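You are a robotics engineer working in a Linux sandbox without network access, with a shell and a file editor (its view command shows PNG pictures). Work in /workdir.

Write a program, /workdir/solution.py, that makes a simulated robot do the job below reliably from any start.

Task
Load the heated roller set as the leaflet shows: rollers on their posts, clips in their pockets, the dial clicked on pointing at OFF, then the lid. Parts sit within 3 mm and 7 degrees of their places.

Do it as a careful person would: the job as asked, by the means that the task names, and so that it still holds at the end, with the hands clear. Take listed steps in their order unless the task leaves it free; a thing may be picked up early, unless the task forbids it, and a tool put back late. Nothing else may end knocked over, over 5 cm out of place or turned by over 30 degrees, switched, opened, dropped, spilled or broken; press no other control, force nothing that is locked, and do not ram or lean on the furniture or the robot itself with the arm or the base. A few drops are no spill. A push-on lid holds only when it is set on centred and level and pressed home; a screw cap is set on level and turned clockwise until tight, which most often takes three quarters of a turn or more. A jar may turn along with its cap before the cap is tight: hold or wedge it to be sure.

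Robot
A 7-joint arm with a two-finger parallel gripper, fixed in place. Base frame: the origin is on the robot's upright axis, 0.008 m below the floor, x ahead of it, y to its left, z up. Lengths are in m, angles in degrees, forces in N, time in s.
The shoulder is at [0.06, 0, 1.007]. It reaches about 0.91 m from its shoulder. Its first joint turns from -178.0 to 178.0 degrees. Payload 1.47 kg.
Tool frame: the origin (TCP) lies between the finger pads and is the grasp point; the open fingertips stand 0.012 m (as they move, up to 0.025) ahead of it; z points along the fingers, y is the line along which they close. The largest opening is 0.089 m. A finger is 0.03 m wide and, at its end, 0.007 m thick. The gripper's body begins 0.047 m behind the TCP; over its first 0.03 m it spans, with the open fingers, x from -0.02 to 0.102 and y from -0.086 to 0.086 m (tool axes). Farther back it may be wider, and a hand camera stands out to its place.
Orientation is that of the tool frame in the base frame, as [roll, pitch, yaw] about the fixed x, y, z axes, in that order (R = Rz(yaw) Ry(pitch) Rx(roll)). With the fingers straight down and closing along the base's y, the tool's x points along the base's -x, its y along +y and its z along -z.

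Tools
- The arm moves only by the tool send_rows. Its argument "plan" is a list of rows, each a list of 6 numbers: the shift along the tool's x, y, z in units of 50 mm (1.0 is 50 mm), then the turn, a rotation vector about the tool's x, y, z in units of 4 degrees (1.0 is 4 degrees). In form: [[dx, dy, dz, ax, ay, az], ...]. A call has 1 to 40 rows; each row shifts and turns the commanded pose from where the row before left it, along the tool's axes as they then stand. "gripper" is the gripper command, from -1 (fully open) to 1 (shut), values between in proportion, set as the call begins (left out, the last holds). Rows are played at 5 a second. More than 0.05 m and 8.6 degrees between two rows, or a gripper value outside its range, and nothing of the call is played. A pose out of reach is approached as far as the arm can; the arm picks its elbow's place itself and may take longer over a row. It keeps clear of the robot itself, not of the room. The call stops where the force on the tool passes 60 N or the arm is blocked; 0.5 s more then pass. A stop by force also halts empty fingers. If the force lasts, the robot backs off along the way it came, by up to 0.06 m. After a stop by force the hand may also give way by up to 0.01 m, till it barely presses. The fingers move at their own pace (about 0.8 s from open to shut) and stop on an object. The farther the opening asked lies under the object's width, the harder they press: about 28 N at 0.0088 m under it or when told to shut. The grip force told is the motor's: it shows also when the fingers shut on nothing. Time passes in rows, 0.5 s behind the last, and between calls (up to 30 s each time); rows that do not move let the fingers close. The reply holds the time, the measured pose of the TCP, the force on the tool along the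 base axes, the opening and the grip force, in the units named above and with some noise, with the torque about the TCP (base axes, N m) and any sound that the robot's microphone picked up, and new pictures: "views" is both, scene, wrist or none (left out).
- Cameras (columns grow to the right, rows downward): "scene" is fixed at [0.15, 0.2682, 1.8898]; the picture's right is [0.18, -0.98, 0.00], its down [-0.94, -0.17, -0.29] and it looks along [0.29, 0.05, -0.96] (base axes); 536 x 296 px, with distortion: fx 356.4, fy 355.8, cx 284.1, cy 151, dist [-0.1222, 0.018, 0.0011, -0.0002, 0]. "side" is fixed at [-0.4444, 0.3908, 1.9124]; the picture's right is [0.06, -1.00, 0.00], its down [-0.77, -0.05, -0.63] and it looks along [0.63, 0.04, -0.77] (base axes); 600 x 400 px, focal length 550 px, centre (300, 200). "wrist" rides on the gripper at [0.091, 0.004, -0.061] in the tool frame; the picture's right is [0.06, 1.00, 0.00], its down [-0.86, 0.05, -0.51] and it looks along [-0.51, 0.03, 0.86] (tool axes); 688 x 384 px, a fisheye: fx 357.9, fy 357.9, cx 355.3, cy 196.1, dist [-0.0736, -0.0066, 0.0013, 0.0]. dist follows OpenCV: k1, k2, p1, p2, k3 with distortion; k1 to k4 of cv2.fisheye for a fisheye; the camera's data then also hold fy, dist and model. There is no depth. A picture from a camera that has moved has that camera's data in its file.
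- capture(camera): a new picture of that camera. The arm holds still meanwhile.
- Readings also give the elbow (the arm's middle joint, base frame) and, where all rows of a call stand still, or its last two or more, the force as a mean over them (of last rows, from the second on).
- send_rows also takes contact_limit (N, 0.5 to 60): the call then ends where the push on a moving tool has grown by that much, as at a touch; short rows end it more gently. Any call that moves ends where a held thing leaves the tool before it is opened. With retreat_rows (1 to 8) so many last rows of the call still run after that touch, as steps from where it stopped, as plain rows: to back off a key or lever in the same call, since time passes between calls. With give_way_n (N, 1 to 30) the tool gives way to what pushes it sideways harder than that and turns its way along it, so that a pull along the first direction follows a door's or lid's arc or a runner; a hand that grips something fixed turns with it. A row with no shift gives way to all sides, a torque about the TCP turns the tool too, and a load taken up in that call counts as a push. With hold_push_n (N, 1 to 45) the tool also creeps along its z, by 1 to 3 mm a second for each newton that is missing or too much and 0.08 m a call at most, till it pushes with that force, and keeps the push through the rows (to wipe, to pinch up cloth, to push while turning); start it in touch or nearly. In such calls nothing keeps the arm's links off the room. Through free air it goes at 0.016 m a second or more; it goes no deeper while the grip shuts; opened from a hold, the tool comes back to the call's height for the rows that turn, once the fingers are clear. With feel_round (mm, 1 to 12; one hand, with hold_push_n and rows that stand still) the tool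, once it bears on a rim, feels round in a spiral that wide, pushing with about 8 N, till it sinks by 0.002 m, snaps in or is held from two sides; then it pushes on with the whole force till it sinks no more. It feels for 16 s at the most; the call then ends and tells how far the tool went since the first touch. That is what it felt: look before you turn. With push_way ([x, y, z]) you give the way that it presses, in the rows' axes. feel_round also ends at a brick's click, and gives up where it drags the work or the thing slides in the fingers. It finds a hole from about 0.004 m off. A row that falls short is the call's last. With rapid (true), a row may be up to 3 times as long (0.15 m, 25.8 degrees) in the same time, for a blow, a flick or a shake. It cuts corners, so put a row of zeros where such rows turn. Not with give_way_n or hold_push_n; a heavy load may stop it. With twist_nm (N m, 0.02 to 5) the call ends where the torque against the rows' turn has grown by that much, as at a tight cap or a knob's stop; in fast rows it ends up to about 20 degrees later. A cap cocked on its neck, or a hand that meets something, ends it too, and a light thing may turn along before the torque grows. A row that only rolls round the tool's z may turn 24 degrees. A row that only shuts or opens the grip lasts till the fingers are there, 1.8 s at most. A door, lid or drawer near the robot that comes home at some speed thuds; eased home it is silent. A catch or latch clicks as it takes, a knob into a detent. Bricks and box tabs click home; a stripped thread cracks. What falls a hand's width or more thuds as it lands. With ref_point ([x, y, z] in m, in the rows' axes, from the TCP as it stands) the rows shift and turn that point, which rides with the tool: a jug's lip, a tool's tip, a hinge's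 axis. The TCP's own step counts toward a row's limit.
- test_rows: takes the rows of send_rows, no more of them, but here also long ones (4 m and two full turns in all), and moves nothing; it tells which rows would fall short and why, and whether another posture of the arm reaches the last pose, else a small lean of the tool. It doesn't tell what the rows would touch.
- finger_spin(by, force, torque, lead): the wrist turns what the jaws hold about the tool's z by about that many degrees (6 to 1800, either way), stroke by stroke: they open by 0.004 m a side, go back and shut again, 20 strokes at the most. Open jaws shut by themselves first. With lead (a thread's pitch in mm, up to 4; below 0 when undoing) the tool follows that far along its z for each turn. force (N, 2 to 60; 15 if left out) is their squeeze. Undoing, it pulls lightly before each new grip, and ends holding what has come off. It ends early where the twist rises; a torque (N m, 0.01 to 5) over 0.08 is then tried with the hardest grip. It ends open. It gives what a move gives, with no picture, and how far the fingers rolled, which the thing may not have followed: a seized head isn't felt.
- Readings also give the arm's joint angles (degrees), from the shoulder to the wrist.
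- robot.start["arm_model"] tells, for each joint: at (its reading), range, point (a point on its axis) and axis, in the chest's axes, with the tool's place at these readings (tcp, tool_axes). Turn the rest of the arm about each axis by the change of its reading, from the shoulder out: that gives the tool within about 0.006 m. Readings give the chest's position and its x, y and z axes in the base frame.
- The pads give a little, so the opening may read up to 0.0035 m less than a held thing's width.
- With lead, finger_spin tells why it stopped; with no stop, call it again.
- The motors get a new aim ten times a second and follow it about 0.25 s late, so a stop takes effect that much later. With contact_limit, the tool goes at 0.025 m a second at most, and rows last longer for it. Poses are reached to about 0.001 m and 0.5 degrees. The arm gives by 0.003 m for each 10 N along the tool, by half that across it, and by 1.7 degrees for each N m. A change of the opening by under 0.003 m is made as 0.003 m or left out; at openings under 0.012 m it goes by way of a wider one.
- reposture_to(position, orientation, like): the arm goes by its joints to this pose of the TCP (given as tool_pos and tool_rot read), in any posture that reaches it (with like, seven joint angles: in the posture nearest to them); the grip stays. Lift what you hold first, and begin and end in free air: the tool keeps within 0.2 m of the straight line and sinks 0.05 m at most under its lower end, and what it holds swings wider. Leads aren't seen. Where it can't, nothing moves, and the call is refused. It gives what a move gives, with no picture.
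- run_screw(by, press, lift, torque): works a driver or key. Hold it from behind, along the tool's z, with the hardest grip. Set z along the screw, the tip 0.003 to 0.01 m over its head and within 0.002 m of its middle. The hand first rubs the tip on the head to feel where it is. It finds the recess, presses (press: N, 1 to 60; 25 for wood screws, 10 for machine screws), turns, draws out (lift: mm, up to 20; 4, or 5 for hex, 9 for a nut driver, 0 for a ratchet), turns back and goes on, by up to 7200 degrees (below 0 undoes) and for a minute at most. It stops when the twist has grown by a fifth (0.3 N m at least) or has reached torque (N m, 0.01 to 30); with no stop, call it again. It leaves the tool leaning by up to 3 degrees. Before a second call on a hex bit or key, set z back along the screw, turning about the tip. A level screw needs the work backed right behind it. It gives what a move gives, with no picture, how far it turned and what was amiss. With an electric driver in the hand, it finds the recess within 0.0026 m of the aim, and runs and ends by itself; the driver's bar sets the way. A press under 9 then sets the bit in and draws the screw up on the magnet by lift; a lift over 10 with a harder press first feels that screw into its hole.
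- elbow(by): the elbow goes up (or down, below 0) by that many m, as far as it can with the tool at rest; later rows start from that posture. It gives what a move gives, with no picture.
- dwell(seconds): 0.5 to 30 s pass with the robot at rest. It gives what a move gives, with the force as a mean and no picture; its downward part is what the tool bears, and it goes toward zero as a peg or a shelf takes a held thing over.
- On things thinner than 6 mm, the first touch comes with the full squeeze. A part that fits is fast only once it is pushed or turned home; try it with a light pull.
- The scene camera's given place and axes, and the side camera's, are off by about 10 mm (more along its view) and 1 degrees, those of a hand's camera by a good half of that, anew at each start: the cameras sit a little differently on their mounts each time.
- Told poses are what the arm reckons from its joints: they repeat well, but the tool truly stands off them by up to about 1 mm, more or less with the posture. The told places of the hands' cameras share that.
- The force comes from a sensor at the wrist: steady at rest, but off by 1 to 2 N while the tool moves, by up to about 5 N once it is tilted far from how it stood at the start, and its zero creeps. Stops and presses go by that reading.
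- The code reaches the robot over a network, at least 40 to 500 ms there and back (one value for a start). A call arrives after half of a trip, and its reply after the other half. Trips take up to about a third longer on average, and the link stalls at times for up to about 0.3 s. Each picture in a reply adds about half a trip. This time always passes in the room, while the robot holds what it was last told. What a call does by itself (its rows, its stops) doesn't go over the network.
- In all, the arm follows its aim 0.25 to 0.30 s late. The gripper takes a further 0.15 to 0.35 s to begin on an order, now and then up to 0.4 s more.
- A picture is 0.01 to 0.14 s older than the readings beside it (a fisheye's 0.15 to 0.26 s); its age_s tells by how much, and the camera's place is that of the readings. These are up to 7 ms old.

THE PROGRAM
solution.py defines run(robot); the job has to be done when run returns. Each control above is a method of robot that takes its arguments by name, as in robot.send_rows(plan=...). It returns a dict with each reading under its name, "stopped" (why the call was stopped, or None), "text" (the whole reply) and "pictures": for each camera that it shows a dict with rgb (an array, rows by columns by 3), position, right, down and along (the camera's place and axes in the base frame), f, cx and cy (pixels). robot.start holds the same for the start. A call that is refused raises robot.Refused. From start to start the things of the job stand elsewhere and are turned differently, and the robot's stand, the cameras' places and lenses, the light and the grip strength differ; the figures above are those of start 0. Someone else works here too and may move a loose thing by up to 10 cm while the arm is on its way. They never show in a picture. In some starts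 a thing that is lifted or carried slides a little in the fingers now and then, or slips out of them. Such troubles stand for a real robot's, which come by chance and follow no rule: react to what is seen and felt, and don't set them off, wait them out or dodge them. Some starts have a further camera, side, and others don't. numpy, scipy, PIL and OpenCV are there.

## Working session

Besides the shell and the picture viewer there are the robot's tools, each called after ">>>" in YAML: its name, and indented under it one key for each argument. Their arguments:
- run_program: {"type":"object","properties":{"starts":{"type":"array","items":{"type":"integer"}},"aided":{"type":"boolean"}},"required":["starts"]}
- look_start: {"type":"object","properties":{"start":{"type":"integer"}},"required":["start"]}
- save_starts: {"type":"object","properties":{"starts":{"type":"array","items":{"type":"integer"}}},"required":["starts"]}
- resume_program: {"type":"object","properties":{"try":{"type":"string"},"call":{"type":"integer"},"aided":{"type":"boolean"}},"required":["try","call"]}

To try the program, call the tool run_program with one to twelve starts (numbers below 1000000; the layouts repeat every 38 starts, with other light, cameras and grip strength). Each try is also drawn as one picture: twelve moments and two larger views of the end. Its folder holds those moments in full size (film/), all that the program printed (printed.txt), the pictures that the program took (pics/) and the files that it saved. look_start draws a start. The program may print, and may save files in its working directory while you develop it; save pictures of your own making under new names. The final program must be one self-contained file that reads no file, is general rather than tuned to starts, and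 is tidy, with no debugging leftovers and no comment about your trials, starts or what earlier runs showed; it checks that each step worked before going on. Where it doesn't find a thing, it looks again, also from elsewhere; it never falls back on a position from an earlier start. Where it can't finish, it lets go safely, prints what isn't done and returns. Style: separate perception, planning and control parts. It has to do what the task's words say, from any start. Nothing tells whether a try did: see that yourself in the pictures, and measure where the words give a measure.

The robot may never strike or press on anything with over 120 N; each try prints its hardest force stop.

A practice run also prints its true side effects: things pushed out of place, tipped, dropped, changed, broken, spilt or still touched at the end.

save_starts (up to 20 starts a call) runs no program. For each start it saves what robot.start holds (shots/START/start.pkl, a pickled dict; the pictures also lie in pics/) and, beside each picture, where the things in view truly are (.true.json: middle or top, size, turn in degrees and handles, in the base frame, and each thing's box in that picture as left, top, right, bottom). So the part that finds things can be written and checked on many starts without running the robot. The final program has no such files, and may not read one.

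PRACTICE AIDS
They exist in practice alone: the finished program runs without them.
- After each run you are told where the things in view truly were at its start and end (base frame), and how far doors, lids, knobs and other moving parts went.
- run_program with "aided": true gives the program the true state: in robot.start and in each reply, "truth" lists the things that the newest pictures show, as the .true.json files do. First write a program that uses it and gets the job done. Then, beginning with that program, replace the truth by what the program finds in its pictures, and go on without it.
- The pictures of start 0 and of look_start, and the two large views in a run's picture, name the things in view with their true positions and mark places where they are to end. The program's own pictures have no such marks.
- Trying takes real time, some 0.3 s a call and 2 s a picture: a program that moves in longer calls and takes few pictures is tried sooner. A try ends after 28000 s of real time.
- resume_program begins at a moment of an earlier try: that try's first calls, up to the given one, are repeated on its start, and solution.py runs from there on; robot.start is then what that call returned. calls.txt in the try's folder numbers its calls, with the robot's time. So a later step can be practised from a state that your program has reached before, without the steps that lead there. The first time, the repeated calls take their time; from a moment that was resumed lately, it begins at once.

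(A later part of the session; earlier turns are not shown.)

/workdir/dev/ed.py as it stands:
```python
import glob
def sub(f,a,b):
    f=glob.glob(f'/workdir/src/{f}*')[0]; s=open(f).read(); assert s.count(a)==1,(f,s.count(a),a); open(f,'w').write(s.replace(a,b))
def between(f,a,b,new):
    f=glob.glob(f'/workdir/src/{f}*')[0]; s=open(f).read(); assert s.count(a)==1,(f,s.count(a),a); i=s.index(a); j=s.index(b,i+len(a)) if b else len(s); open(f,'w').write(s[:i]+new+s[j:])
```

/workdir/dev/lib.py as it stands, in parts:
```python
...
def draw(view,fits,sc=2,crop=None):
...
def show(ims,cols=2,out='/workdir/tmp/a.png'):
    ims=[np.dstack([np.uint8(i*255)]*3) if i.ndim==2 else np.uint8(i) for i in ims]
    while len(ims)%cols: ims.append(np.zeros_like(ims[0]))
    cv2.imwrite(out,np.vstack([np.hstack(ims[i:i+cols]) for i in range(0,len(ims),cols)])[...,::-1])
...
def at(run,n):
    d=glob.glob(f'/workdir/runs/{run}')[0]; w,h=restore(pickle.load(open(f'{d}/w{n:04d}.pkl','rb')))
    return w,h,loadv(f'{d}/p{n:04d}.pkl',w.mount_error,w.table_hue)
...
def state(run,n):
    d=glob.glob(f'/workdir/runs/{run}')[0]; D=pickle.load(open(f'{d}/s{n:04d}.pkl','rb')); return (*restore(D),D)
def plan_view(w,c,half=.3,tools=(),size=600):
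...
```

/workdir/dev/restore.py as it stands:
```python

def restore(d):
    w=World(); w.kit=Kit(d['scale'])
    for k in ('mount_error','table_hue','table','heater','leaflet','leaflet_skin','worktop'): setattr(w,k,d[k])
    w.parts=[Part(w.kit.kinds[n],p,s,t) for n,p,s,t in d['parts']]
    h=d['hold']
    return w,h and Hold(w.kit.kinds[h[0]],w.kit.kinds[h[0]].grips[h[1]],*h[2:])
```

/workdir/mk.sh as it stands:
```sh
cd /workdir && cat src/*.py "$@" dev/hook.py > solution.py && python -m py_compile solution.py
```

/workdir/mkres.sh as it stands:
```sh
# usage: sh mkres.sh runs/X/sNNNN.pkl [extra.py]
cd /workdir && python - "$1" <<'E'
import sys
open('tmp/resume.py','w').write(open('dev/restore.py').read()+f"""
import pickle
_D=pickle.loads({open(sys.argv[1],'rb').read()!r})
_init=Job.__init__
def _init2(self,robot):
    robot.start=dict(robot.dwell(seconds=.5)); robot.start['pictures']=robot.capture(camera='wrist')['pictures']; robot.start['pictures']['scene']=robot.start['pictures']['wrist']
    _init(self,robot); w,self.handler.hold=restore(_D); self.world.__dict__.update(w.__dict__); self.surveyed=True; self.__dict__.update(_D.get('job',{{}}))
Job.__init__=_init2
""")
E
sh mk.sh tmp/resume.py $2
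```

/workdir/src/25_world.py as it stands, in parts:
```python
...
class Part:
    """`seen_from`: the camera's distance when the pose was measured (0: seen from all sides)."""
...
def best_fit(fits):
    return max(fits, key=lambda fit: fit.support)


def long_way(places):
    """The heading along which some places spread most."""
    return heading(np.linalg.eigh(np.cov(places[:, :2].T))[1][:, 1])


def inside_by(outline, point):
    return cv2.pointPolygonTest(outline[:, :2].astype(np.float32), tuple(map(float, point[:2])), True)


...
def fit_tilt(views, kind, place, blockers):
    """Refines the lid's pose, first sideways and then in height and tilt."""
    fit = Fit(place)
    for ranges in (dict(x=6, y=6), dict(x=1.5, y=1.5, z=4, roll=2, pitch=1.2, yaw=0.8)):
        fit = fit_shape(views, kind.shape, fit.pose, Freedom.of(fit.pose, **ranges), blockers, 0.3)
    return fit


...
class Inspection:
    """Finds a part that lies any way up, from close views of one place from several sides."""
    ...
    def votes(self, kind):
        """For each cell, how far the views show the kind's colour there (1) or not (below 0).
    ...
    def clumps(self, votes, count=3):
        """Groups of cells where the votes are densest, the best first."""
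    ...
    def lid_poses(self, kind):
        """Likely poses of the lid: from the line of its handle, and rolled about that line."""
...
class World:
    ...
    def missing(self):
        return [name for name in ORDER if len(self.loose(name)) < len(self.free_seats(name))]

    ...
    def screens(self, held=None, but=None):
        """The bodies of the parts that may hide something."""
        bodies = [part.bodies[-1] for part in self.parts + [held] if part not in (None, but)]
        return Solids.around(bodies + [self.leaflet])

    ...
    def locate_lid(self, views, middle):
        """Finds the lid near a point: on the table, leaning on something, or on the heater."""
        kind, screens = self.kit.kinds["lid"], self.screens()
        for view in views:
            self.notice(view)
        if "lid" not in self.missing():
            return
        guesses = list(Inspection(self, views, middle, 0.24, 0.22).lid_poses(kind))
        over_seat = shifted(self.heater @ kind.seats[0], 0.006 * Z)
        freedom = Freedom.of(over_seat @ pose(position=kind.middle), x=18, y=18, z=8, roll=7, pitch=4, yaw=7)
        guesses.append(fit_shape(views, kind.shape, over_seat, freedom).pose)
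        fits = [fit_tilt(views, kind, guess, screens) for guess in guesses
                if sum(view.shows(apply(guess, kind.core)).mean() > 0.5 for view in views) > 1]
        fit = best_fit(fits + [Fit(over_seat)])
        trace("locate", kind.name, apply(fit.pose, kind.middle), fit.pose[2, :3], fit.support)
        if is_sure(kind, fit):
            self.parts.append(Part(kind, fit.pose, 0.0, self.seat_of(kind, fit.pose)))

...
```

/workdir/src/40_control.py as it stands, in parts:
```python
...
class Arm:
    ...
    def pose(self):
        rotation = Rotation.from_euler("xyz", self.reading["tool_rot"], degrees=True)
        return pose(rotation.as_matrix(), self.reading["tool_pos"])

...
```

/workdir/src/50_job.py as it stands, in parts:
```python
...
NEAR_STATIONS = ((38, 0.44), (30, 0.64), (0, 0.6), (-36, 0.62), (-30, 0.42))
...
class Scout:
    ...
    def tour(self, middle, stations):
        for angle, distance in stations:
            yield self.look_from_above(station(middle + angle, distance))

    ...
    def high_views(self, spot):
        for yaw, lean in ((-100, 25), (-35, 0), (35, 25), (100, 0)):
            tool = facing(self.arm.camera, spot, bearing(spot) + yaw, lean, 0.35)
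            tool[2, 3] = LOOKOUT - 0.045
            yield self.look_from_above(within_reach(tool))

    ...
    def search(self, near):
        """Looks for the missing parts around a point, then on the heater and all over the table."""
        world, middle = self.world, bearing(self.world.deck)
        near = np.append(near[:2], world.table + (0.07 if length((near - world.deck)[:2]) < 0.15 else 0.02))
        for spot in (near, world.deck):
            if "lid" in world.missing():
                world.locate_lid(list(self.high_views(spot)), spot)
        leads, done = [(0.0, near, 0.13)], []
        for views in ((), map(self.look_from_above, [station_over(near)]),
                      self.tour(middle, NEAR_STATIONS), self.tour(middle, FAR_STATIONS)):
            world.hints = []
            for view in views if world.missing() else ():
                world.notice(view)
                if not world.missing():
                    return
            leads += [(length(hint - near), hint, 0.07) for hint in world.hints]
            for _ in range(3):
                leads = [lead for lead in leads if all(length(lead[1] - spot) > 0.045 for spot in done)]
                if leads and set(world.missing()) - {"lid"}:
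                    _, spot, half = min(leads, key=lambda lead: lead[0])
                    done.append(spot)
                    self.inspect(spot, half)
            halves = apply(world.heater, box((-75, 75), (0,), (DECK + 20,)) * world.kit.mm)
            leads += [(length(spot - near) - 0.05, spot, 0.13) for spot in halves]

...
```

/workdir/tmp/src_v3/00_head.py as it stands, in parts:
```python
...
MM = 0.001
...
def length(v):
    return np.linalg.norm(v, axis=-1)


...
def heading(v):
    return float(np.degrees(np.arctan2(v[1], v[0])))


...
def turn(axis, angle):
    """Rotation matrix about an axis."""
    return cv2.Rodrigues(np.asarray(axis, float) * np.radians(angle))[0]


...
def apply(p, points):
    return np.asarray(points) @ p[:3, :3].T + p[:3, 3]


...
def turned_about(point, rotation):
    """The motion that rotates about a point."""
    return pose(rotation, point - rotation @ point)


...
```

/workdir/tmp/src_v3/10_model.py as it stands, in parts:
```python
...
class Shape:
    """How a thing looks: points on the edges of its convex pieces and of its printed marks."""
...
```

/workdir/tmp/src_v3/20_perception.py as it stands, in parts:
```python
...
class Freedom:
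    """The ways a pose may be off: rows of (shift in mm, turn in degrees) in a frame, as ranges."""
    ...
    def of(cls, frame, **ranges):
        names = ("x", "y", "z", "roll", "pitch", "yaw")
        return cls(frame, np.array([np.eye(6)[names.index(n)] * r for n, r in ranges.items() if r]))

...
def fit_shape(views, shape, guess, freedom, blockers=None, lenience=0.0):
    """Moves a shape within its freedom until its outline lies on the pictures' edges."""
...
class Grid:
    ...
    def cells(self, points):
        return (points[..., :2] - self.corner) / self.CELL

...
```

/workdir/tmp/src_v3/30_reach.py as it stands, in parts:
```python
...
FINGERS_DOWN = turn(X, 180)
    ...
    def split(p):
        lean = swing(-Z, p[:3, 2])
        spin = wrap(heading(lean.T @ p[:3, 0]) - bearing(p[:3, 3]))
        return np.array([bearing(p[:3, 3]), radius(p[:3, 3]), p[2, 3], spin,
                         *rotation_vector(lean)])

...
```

```bash
cd /workdir && awk '/#363 /,/#380 /' runs/024_start139/log.txt | grep -v "picture\|miss" | cut -c1-200; python - <<'E'
import re,glob
for f in sorted(glob.glob('/workdir/runs/0*/log.txt')):
    L=open(f).read().split('\n'); kind=None
    for i,l in enumerate(L):
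        if l.startswith(' choose'): kind=l.split()[1]; at_=l
        if 'left the tool' in l and l.startswith('  #'):
            print(f.split('/')[3],at_[8:50],re.search(r'#\d+.*?p=\[.*?\]',l).group(0),re.search(r'row \d+',l).group(0) if 'row' in l else '')
E
```

```text
 locate dial [0.1  0.54 0.74] [-0.03 -0.02  1.  ] 0.93
 step s0363 cpu=28 dial
  #364 t=750.1 send39 {'gripper': -1.0} p=[0.5113, 0.2628, 0.9437] r=[180.0, -29.9, -95.0] F=[0.32, -0.09, -0.34] gap=0.0888 g=0.0 q=[28, 29, 16, 83, -27, 93, 143]  
 heater #365 s=0.94 d=[-0.26 -0.51 -0.44] e=[-0.21 -0.01  0.03]
 seated #365 s=0.94 d=[ 0.47 -0.25  0.27] e=[ 0.09 -0.   -0.15]
 seated #365 s=0.88 d=[ 0.69 -0.24  0.39] e=[-0.23  0.    0.39]
 seated #365 s=0.87 d=[ 0.15 -0.35  0.09] e=[ 0.43 -0.   -0.75]
 seated #365 s=0.98 d=[-0.01 -0.21 -0.01] e=[-0.1   0.    0.18]
 step s0365 cpu=28 dial
 choose dial 0.33 [0.1  0.54 0.74] True
  #366 t=757.9 send29 {'gripper': 0.1} p=[0.0971, 0.5394, 0.8596] r=[178.4, -0.2, 85.9] F=[0.3, -0.3, 0.1] gap=0.0396 g=0.0 q=[35, 36, 61, 107, -38, 60, 26]  
  #367 t=761.8 send16 {'contact_limit': 5} p=[0.0978, 0.5396, 0.7922] r=[178.4, -0.2, 85.8] F=[0.39, 0.0, 0.27] gap=0.0396 g=0.0 q=[39, 42, 55, 109, -46, 53, 30]  
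 pick #368 s=0.96 d=[-0.63  0.21  0.  ] e=[ -1.44   0.18 -73.17]
 step s0368 cpu=28 dial
 choose dial 0.29 [0.1  0.54 0.74] True
  #369 t=764.9 send9 {'gripper': 0.1} p=[0.0976, 0.5389, 0.871] r=[178.4, -0.2, 85.9] F=[0.1, -0.5, 0.0] gap=0.0396 g=0.1 q=[34, 35, 61, 107, -37, 61, 25]  
  #370 t=769.3 send18 {'contact_limit': 5} p=[0.0985, 0.5389, 0.793] r=[178.4, -0.2, 85.9] F=[0.24, -0.19, -0.08] gap=0.0396 g=0.0 q=[39, 42, 54, 109, -45, 53, 30]  
 pick #371 s=0.96 d=[ 0.14 -0.06 -0.  ] e=[-0.01  0.   -0.75]
  #372 t=770.7 send1  p=[0.097, 0.5386, 0.7907] r=[178.5, 0.1, 86.6] F=[0.5, -0.3, 0.1] gap=0.0396 g=0.0 q=[39, 42, 54, 109, -45, 53, 29]  
  #373 t=772.6 send6 {'contact_limit': 4} p=[0.0984, 0.5381, 0.7616] r=[178.5, 0.1, 86.6] F=[0.3, -0.1, -0.2] gap=0.0396 g=0.0 q=[41, 45, 51, 109, -48, 50, 31]  
  #374 t=774.4 send3 {'gripper': 1.0} p=[0.0984, 0.5382, 0.7615] r=[178.5, 0.1, 86.6] F=[0.3, -0.05, -0.15] gap=0.0241 g=27.7 q=[41, 45, 51, 109, -48, 50, 31]  
 step s0374 cpu=29 dial
  #375 t=777.4 send34  p=[0.1969, 0.5016, 0.8867] r=[179.1, -0.2, 70.0] F=[0.6, 0.0, -0.4] gap=0.0 g=22.7 q=[19, 28, 64, 111, -31, 59, 26] stopped in row 12: the held thing left the tool; the commande
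Setback: the part slipped out of the fingers
 step s0375 cpu=29 dial
  #376 t=778.7 send3 {'gripper': 1.0} p=[0.197, 0.5016, 0.8867] r=[179.0, -0.3, 69.9] F=[0.22, 0.32, 0.15] gap=0.0 g=22.8 q=[19, 28, 63, 111, -31, 59, 27]  
  #377 t=780.5 send3 {'gripper': 0.82} p=[0.197, 0.5016, 0.8867] r=[179.0, -0.3, 69.9] F=[0.22, 0.32, 0.16] gap=0.0081 g=0.1 q=[19, 28, 63, 111, -31, 59, 27]  {'heard': 'thud'}
  #378 t=783.2 send10  p=[0.1969, 0.5016, 1.1201] r=[179.0, -0.3, 69.9] F=[0.2, -0.35, 0.16] gap=0.0081 g=0.1 q=[21, 21, 70, 79, -20, 93, 18]  
  #379 t=786.4 send12 {'gripper': -1.0} p=[0.3684, 0.2088, 1.1202] r=[-179.9, -20.1, 33.9] F=[0.3, -0.49, 0.29] gap=0.0888 g=0.1 q=[-6, -42, 26, 130, 25, 71, -21]  
012_start39 clip 0.04 [0.44 0.46 0.76] False #332 t=594.2 send18  p=[0.4426, 0.4631, 0.913] row 9
012_start39 clip 0.02 [0.4  0.42 0.76] False #621 t=1100.4 send18  p=[0.4049, 0.4165, 0.908] row 9
012_start40 clip 0.22 [0.43 0.22 0.75] False #270 t=591.9 send23  p=[0.4849, 0.2219, 0.8041] row 21
012_start40 clip 0.08 [0.49 0.22 0.75] False #355 t=771.7 send18  p=[0.4856, 0.2232, 0.8971] row 8
012_start40 clip 0.08 [0.49 0.22 0.75] False #368 t=800.9 send18  p=[0.4854, 0.2228, 0.8957] row 9
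012_start40 clip 0.04 [0.48 0.22 0.75] False #659 t=1414.2 send18  p=[0.4854, 0.2216, 0.8959] row 10
012_start51 medium 0.0 [0.37 0.41 0.77] True #126 t=259.8 send21  p=[0.372, 0.4148, 0.9083] row 6
020_start119 clip 0.5 [0.32 0.6  0.75] True #224 t=472.2 send24  p=[0.3181, 0.5989, 0.8531] row 5
020_start120 small 12.73 [0.61 0.18 0.77] False #228 t=424.1 send19  p=[0.6192, 0.1487, 0.9185] row 15
020_start123 large 0.11 [0.07 0.35 0.76] True #64 t=127.7 send29  p=[0.1308, 0.3883, 0.9258] row 12
020_start123 large 6.02 [0.18 0.38 0.75] False #114 t=244.4 send11  p=[0.1888, 0.4028, 0.8844] row 7
020_start123 large 6.03 [0.13 0.4  0.75] False #134 t=296.1 send13  p=[0.1888, 0.4004, 0.8905] row 12
020_start123 large 6.13 [0.18 0.38 0.75] False #399 t=906.7 send11  p=[0.1742, 0.3604, 0.8386] row 5
020_start123 large 6.21 [0.18 0.37 0.75] False #419 t=958.1 send11  p=[0.167, 0.3521, 0.874] row 7
020_start123 large 6.32 [0.16 0.34 0.75] False #442 t=1016.0 send19 {'contact_limit': 5} p=[0.1737, 0.361, 0.8359] row 9
020_start39 clip 1.24 [0.3  0.44 0.77] True #264 t=462.5 send33  p=[0.304, 0.441, 0.8615] row 5
020_start51 dial 0.29 [0.37 0.55 0.75] True #329 t=662.7 send22  p=[0.4511, 0.5149, 0.9001] row 12
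024_start133 large 0.02 [0.13 0.4  0.78] True #49 t=104.0 send21  p=[0.1241, 0.3981, 0.9411] row 8
024_start139 dial 0.29 [0.1  0.54 0.74] True #375 t=777.4 send34  p=[0.1969, 0.5016, 0.8867] row 12
```

```bash
cd /workdir && cat > tmp/t.py <<'E'
exec(open('dev/lib.py').read())
ims=[]
for run,n,p in (('024_start139',374,(0.1969,0.5016,.88)),('024_start136',410,(0.2253,0.3712,.9)),('024_start141',109,(.87,.41,.9)),('024_start137',122,(1.166,0.078,.9))):
    w,h,D=state(run,n); print(inside_by(w.worktop,np.array(p)),D['aim'][:3,3])
    ims.append(plan_view(w,np.array([.5,.2]),.7,[(pose(FINGERS_DOWN,p),0.02),(D['aim'],.02)],450))
show(ims)
E
python tmp/t.py
```

```text
0.2172783749850719 [0.098 0.538 0.762]
0.09992258571102017 [0.225 0.371 0.902]
0.20899108904874816 [0.807 0.322 0.886]
0.07700380667926124 [0.688 0.273 0.925]
```

View /workdir/tmp/a.png

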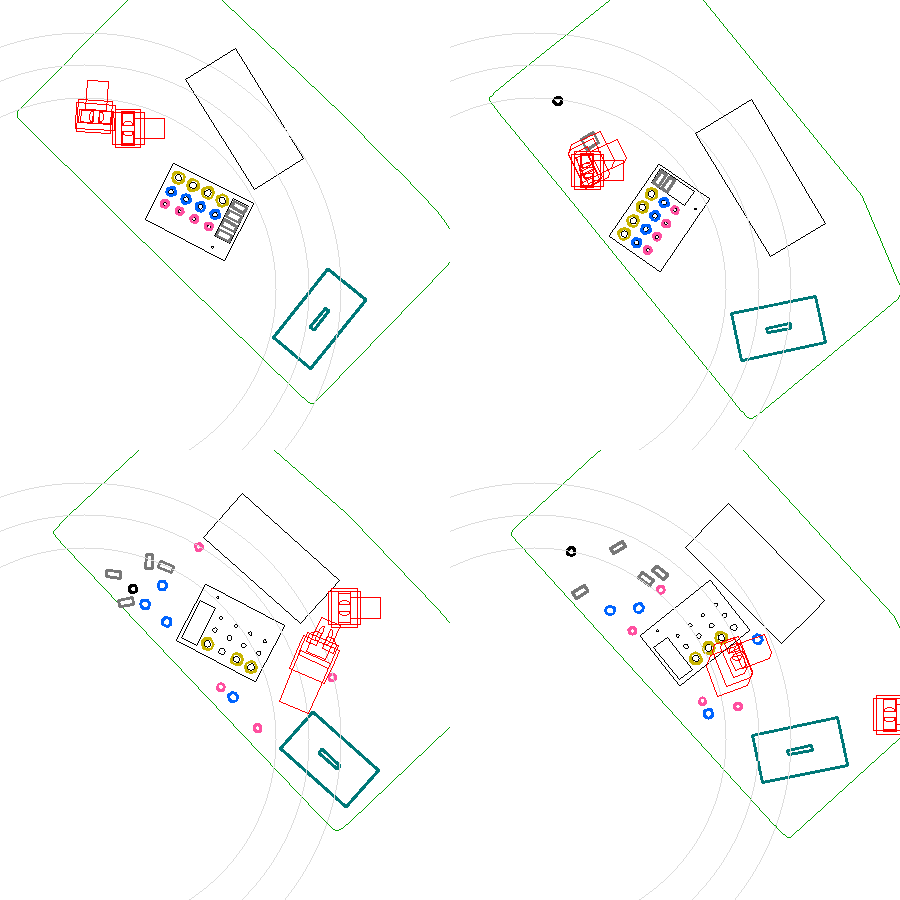

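```bash
cd /workdir && sh mkres.sh runs/024_start140/s0573.pkl
```

```text
(no output)
```

>>> resume_program:
  try: "024_start140"
  call: 573

```text
start 140: the program ran to its end; ended at 1812 s after 180 calls; force stops 0; side effects: none; picture: runs/025_start140/film.png
truly, at the start (base frame, m): roller heater middle [0.523, 0.296, 0.786], turned 140.0 degrees; large heated roller middle [0.544, 0.044, 0.772], turned -23.0 degrees; large heated roller middle [0.225, 0.388, 0.772], turned -47.0 degrees; large heated roller middle [0.706, 0.182, 0.772], turned -126.0 degrees; large heated roller middle [0.646, -0.067, 0.772], turned 37.0 degrees; medium heated roller middle [0.322, 0.472, 0.772], turned 1.0 degrees; medium heated roller middle [0.497, 0.485, 0.772], turned 154.0 degrees; medium heated roller middle [0.328, 0.337, 0.772], turned -179.0 degrees; medium heated roller middle [0.642, 0.053, 0.772], turned 122.0 degrees; small heated roller middle [0.58, -0.019, 0.772], turned -51.0 degrees; small heated roller middle [0.39, 0.404, 0.772], turned -161.0 degrees; small heated roller middle [0.461, 0.063, 0.772], turned -89.0 degrees; small heated roller middle [0.291, 0.431, 0.772], turned 143.0 degrees; white roller clip middle [0.249, 0.509, 0.759], turned -128.0 degrees; white roller clip middle [0.369, 0.549, 0.759], turned -155.0 degrees; white roller clip middle [0.308, 0.569, 0.759], turned 125.0 degrees
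truly, at the end (base frame, m): roller heater middle [0.523, 0.296, 0.786], turned 140.0 degrees; large heated roller middle [0.485, 0.245, 0.815], turned -18.0 degrees; large heated roller middle [0.524, 0.212, 0.815], turned -119.0 degrees; large heated roller middle [0.446, 0.277, 0.815], turned -105.0 degrees; large heated roller middle [0.563, 0.179, 0.815], turned 60.0 degrees; medium heated roller middle [0.515, 0.281, 0.815], turned -28.0 degrees; medium heated roller middle [0.554, 0.249, 0.815], turned 132.0 degrees; medium heated roller middle [0.476, 0.314, 0.815], turned 166.0 degrees; medium heated roller middle [0.594, 0.216, 0.815], turned 144.0 degrees; small heated roller middle [0.543, 0.314, 0.815], turned -17.0 degrees; small heated roller middle [0.621, 0.249, 0.815], turned 85.0 degrees; small heated roller middle [0.503, 0.346, 0.815], turned -54.0 degrees; small heated roller middle [0.582, 0.281, 0.815], turned 107.0 degrees; white roller clip middle [0.421, 0.332, 0.803], turned 140.0 degrees; white roller clip middle [0.442, 0.357, 0.803], turned 140.0 degrees; white roller clip middle [0.4, 0.307, 0.803], turned -40.0 degrees
Setback: no lid part was found that the hand can take
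Setback: no lid part was found that the hand can take
Done: the set is loaded and closed.
 cpu 43
```

```bash
cd /workdir; grep -v "miss\|picture\|^  #" runs/025_start140/log.txt | cut -c1-130 | head -70
```

```text
 step s0002 cpu=2 lid
 heater #7 s=0.88 d=[ 0.75 -1.58  0.39] e=[-0.08  0.04  0.28]
 locate lid [0.67 0.1  0.83] [ 0.45 -0.    0.89] 0.54
 locate lid [0.66 0.1  0.86] [0.66 0.19 0.73] 0.34
 step s0061 cpu=18 lid
 heater #64 s=0.94 d=[ 0.11 -0.15  0.63] e=[-0.01 -0.05 -0.21]
 seated #64 s=0.96 d=[0.01 0.31 0.  ] e=[ 0.   -0.    0.22]
 seated #64 s=0.92 d=[ 0.09 -0.17 -0.  ] e=[ 0.   -0.    0.28]
 seated #64 s=0.90 d=[ 0.2  -0.65 -0.  ] e=[ 0.  -0.   0.2]
 seated #64 s=0.95 d=[ 0.31 -0.84 -0.  ] e=[-0.    0.   -0.63]
 seated #64 s=0.83 d=[ 0.87 -0.56 -0.  ] e=[-0.01  0.01 -3.38]
 step s0064 cpu=18 lid
Setback: no lid part was found that the hand can take
 step s0066 cpu=18 lid
 heater #68 s=0.84 d=[-0.06 -0.11  0.05] e=[0.   0.05 0.1 ]
 locate lid [0.67 0.1  0.86] [0.65 0.21 0.73] 0.33
 locate lid [0.67 0.1  0.84] [0.43 0.06 0.9 ] 0.44
 step s0122 cpu=31 lid
 heater #124 s=0.94 d=[-0.45 -0.11  0.75] e=[-0.01 -0.11 -0.06]
 seated #124 s=0.94 d=[ 0.02  0.24 -0.  ] e=[0.   0.   0.19]
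 seated #124 s=0.91 d=[ 0.02 -0.14  0.  ] e=[0.   0.   0.25]
 seated #124 s=0.88 d=[ 0.18 -0.69  0.  ] e=[0.   0.   0.12]
 seated #124 s=0.92 d=[ 0.15 -0.71  0.  ] e=[-0.  -0.  -0.5]
 seated #124 s=0.83 d=[ 0.83 -0.42 -0.  ] e=[-0.01 -0.01 -3.64]
 step s0124 cpu=31 lid
Setback: no lid part was found that the hand can take
 step s0124 cpu=31 lid
 heater #127 s=0.83 d=[-0.69  0.1  -0.14] e=[0.01 0.04 0.11]
 locate lid [0.66 0.14 0.89] [ 0.99 -0.01  0.14] 0.38
 locate lid [0.67 0.1  0.83] [0.38 0.01 0.92] 0.64
 step s0150 cpu=43 lid
 choose lid 1.51 [0.67 0.1  0.83] False
 pick #152 s=0.63 d=[ 1.83  1.48 -0.6 ] e=[-0.    0.46  1.11]
 step s0155 cpu=43 lid
 held #158 s=0.71 d=[0.24 0.08 1.15] e=[-0.    0.79  0.  ]
 slid #158 s=0.71 d=[0.25 0.06 1.2 ] e=[-0.    0.84 -0.  ]
 pick #163 s=0.79 d=[-1.21 -2.11 -0.01] e=[ 0.    0.   -0.03]
 step s0163 cpu=44 lid
 heater #165 s=0.94 d=[-0.74 -0.36  0.89] e=[-0.03 -0.15 -0.08]
 seated #165 s=0.95 d=[ 0.06  0.21 -0.  ] e=[-0.01  0.    0.38]
 seated #165 s=0.94 d=[ 0.03 -0.21  0.  ] e=[ 0.   -0.   -0.05]
 seated #165 s=0.91 d=[ 0.14 -0.55  0.01] e=[-0.01  0.    0.34]
 seated #165 s=0.89 d=[ 0.25 -0.86  0.01] e=[ 0.01 -0.01 -0.59]
 seated #165 s=0.84 d=[ 0.9  -0.41  0.02] e=[ 0.06 -0.03 -3.7 ]
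 step s0165 cpu=44 lid
 choose lid 0.77 [0.74 0.02 0.79] True
 pick #167 s=0.87 d=[-0.09 -0.22 -0.  ] e=[-0.    0.    0.11]
 step s0170 cpu=44 lid
 held #172 s=0.96 d=[ 0.79 -0.6   0.47] e=[ 0.   -0.25  0.  ]
 heater #172 s=0.94 d=[-0.03 -0.01  0.71] e=[ 0.17 -0.09  0.09]
 mouth [-0.35 -0.7  -5.21] [ 0.6 -1.1 -2.3] (0, 0)
 down 0.52 [ 0.6 -1.1 -2.3]
 heater #179 s=0.93 d=[-0.25  0.08  0.8 ] e=[ 0.15 -0.13 -0.03]
 seated #179 s=0.89 d=[-0.86  0.17  0.43] e=[ 0.01 -0.18  0.04]
Done: the set is loaded and closed.
```

```bash
cd /workdir && grep picture runs/025_start140/log.txt | awk '{printf "%s ",$1}' | cut -c1-330; cat > tmp/t.py <<'E'
exec(open('dev/lib.py').read())
ims=[]
run='025_start140'
N=sorted(int(f[-8:-4]) for f in glob.glob(f'runs/{run}/w*.pkl'))
ns=[n for n in N if n>7][:4]
vs=[at(run,n)[2] for n in ns]; w=at(run,ns[0])[0]; k=w.kit.kinds['lid']
I=Inspection(w,vs,np.array([.69,.1,0]),.24,.22)
fits=[fit_tilt(vs,k,p,I.known) for p in I.lid_poses(k)]
print(ns,[float(round(f.support,2)) for f in fits])
f=best_fit(fits); print(apply(f.pose,k.hull[-1].mean(0)),f.pose[2,:3],heading(f.pose[:3,0]))
print(fit_tilt(vs,k,f.pose,w.screens()).support)
V=I.votes(k); s=I.cells.reshape(-1,3)[V.ravel()>.4]; print(len(s),s.mean(0),np.linalg.eigh(np.cov(s.T)))
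for v in vs: ims.append(draw(v,[fit_shape([v],k.shape,f.pose,Freedom.of(f.pose,x=.1),I.known)],1))
show(ims)
E
python tmp/t.py
```

```text
#2 #7 #9 #12 #15 #18 #21 #24 #27 #30 #33 #35 #37 #39 #41 #43 #45 #47 #49 #51 #53 #55 #57 #59 #61 #64 #68 #70 #73 #76 #79 #82 #85 #88 #91 #94 #96 #98 #100 #102 #104 #106 #108 #110 #112 #114 #116 #118 #120 #122 #124 #127 #129 #132 #135 #138 #141 #144 #147 #150 #152 #158 #163 #165 #167 #172 #179 
[9, 12, 15, 18] [0.2, 0.2, 0.22, 0.21, 0.23, 0.23, 0.24, 0.23, 0.23, 0.27, 0.29, 0.4, 0.44, 0.44, 0.41, 0.39, 0.35, 0.26]
[0.672 0.092 0.871] [ 0.636 -0.011  0.771] 100.18587831617846
0.4392422658165306
1084 [0.658 0.048 0.846] EighResult(eigenvalues=array([0.   , 0.   , 0.005]), eigenvectors=array([[-0.967, -0.083, -0.241],
       [ 0.25 , -0.508, -0.824],
       [ 0.054,  0.857, -0.512]]))
```

View /workdir/tmp/a.png

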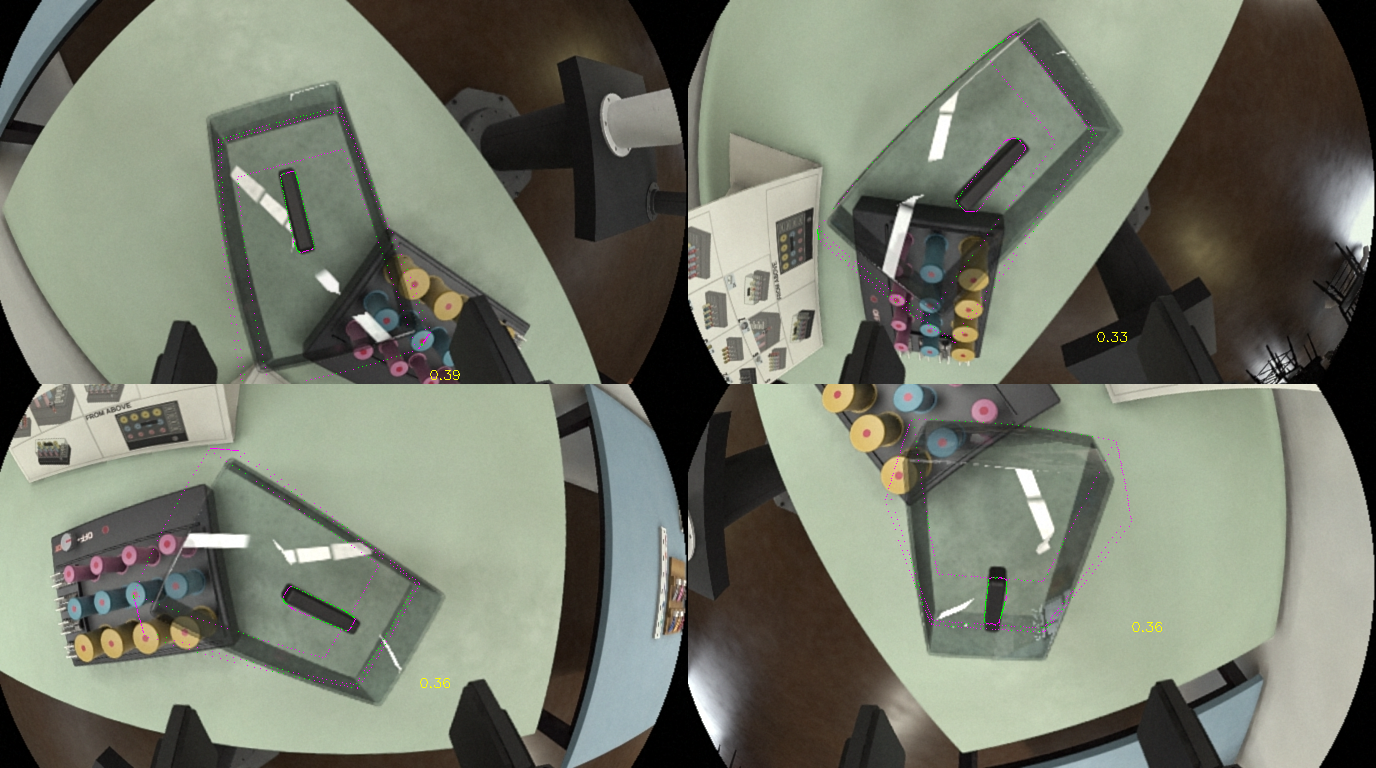

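```bash
cd /workdir && python - <<'E'
exec(open('dev/ed.py').read())
between('25','    def lid_poses(self, kind):','\n\nclass World','''    def lid_poses(self, kind):
        """Likely poses of the lid: from the line of its handle, and rolled about that line."""
        votes, centre = self.votes(kind), kind.hull[-1].mean(axis=0)
        solid, handle = self.cells[votes > 0.4], Shape([(kind.hull[-1] / MM, "black")], [], 1.0)

        def fitted(shape, place, **ranges):
            freedom = Freedom.of(place @ pose(position=centre), **ranges)
            return fit_shape(self.views, shape, place, freedom, self.known, 0.3)

        bars = []
        for spots in self.clumps(votes):
            for _ in range(3):
                near = length(solid - spots.mean(axis=0)) < 0.05
                spots = solid[near] if near.sum() > 50 else spots
            for pitch in range(-36, 37, 18):
                rotation = turn(Z, long_way(spots)) @ turn(Y, pitch)
                guess = pose(rotation, spots.mean(axis=0) - rotation @ centre)
                bars.append(fitted(handle, guess, x=12, y=6, z=10, pitch=12, yaw=10))
        for roll in range(-40, 41, 10) if bars else ():
            place = best_fit(bars).pose @ turned_about(centre, turn(X, roll))
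            place = fitted(kind.shape, place, roll=8, pitch=7, yaw=5).pose
            yield fitted(kind.shape, place, x=4, y=4, z=4, roll=3, pitch=2, yaw=2).pose
''')
E
cat > tmp/lid2.py <<'E'
exec(open('dev/lib.py').read())
for run,ns,spot in (('025_start140',(9,12,15,18),(.69,.1)),('025_start140',(21,24,27,30),(.52,.3)),('025_start140',(70,73,76,79),(.52,.3)),('025_start140',(129,132,135,138),(.52,.3)),('024_start140',(578,616,618,620,622,624),(.69,.1)),('024_start133',(745,783,785,787,789,791),(.44,.35)),('024_start133',(747,749,751,753),(.44,.35)),('024_start133',(656,658,660,662,664),(.55,.2))):
    vs=[at(run,n)[2] for n in ns]; w=at(run,ns[0])[0]; k=w.kit.kinds['lid']; t=time.time()
    I=Inspection(w,vs,np.array([*spot,0]),.28,.22)
    fits=[fit_tilt(vs,k,p,w.screens()) for p in I.lid_poses(k)]
    print(run,[float(round(f.support,2)) for f in fits],round(time.time()-t,1))
    if not fits: continue
    f=best_fit(fits); print('   ',apply(f.pose,k.hull[-1].mean(0)),f.pose[2,:3],round(heading(f.pose[:3,0]),1),round(np.vstack(Part(k,f.pose).bodies)[:,2].min()-w.table,4))
E
python tmp/lid2.py
```

```text
025_start140 [0.3, 0.36, 0.74, 0.88, 0.88, 0.88, 0.62, 0.36, 0.3] 5.8
    [0.672 0.092 0.869] [ 0.358 -0.002  0.934] 100.2 0.0
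025_start140 [0.32, 0.31, 0.37, 0.38, 0.34, 0.36, 0.37, 0.36, 0.35] 3.5
    [0.703 0.038 0.854] [ 0.585 -0.177  0.791] 151.4 -0.0466
025_start140 [0.3, 0.3, 0.34, 0.36, 0.33, 0.32, 0.34, 0.34, 0.31] 3.5
    [0.742 0.029 0.823] [ 0.562 -0.189  0.805] -170.4 -0.0765
025_start140 [0.33, 0.33, 0.32, 0.35, 0.32, 0.31, 0.31, 0.3, 0.31] 3.5
    [0.734 0.033 0.831] [ 0.615 -0.061  0.786] 175.9 -0.0644
024_start140 [0.35, 0.34, 0.8, 0.8, 0.8, 0.8, 0.8, 0.38, 0.32] 7.1
    [0.672 0.091 0.867] [ 0.356 -0.003  0.935] 100.3 -0.0016
024_start133 [0.49, 0.8, 0.8, 0.8, 0.8, 0.69, 0.37, 0.3, 0.31] 6.5
    [0.505 0.282 0.878] [ 0.238 -0.27   0.933] -177.4 0.0003
024_start133 [0.43, 0.86, 0.86, 0.86, 0.86, 0.51, 0.42, 0.39, 0.34] 5.2
    [0.506 0.283 0.878] [ 0.238 -0.27   0.933] -177.4 0.0003
024_start133 [0.26, 0.32, 0.58, 0.93, 0.93, 0.93, 0.63, 0.39, 0.35] 7.7
    [0.593 0.278 0.852] [-0.162  0.002  0.987] 45.3 0.0002
```

```bash
cd /workdir && python - <<'E'
exec(open('dev/ed.py').read())
sub('50','''        for spot in (near, world.deck):
            if "lid" in world.missing():
                world.locate_lid(list(self.high_views(spot)), spot)
''','''        if "lid" in world.missing():
            world.locate_lid(list(self.high_views(near)), near)
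        if "lid" in world.missing():
            world.locate_lid([*self.high_views(world.deck), *self.tour(middle, NEAR_STATIONS)], world.deck)
''')
sub('25','Inspection(self, views, middle, 0.24, 0.22)','Inspection(self, views, middle, 0.3, 0.22)')
s=open('tmp/lid2.py').read()
s=s.replace("(21,24,27,30)","(21,24,27,30,35,37,39,41,43)").replace("(70,73,76,79)","(70,73,76,79,96,98,100,102,104)").replace(".28,.22",".3,.22")
open('tmp/lid2.py','w').write(s)
E
python tmp/lid2.py | head -6; sh mk.sh
```

```text
025_start140 [0.3, 0.36, 0.74, 0.88, 0.88, 0.88, 0.62, 0.36, 0.3] 5.4
    [0.672 0.092 0.869] [ 0.358 -0.002  0.934] 100.2 0.0
025_start140 [0.33, 0.35, 0.8, 0.8, 0.8, 0.8, 0.8, 0.38, 0.32] 10.5
    [0.672 0.092 0.867] [ 0.357 -0.001  0.934] 100.3 -0.0012
025_start140 [0.3, 0.33, 0.8, 0.8, 0.8, 0.8, 0.8, 0.36, 0.31] 10.4
    [0.672 0.092 0.867] [ 0.357 -0.001  0.934] 100.3 -0.0013
```

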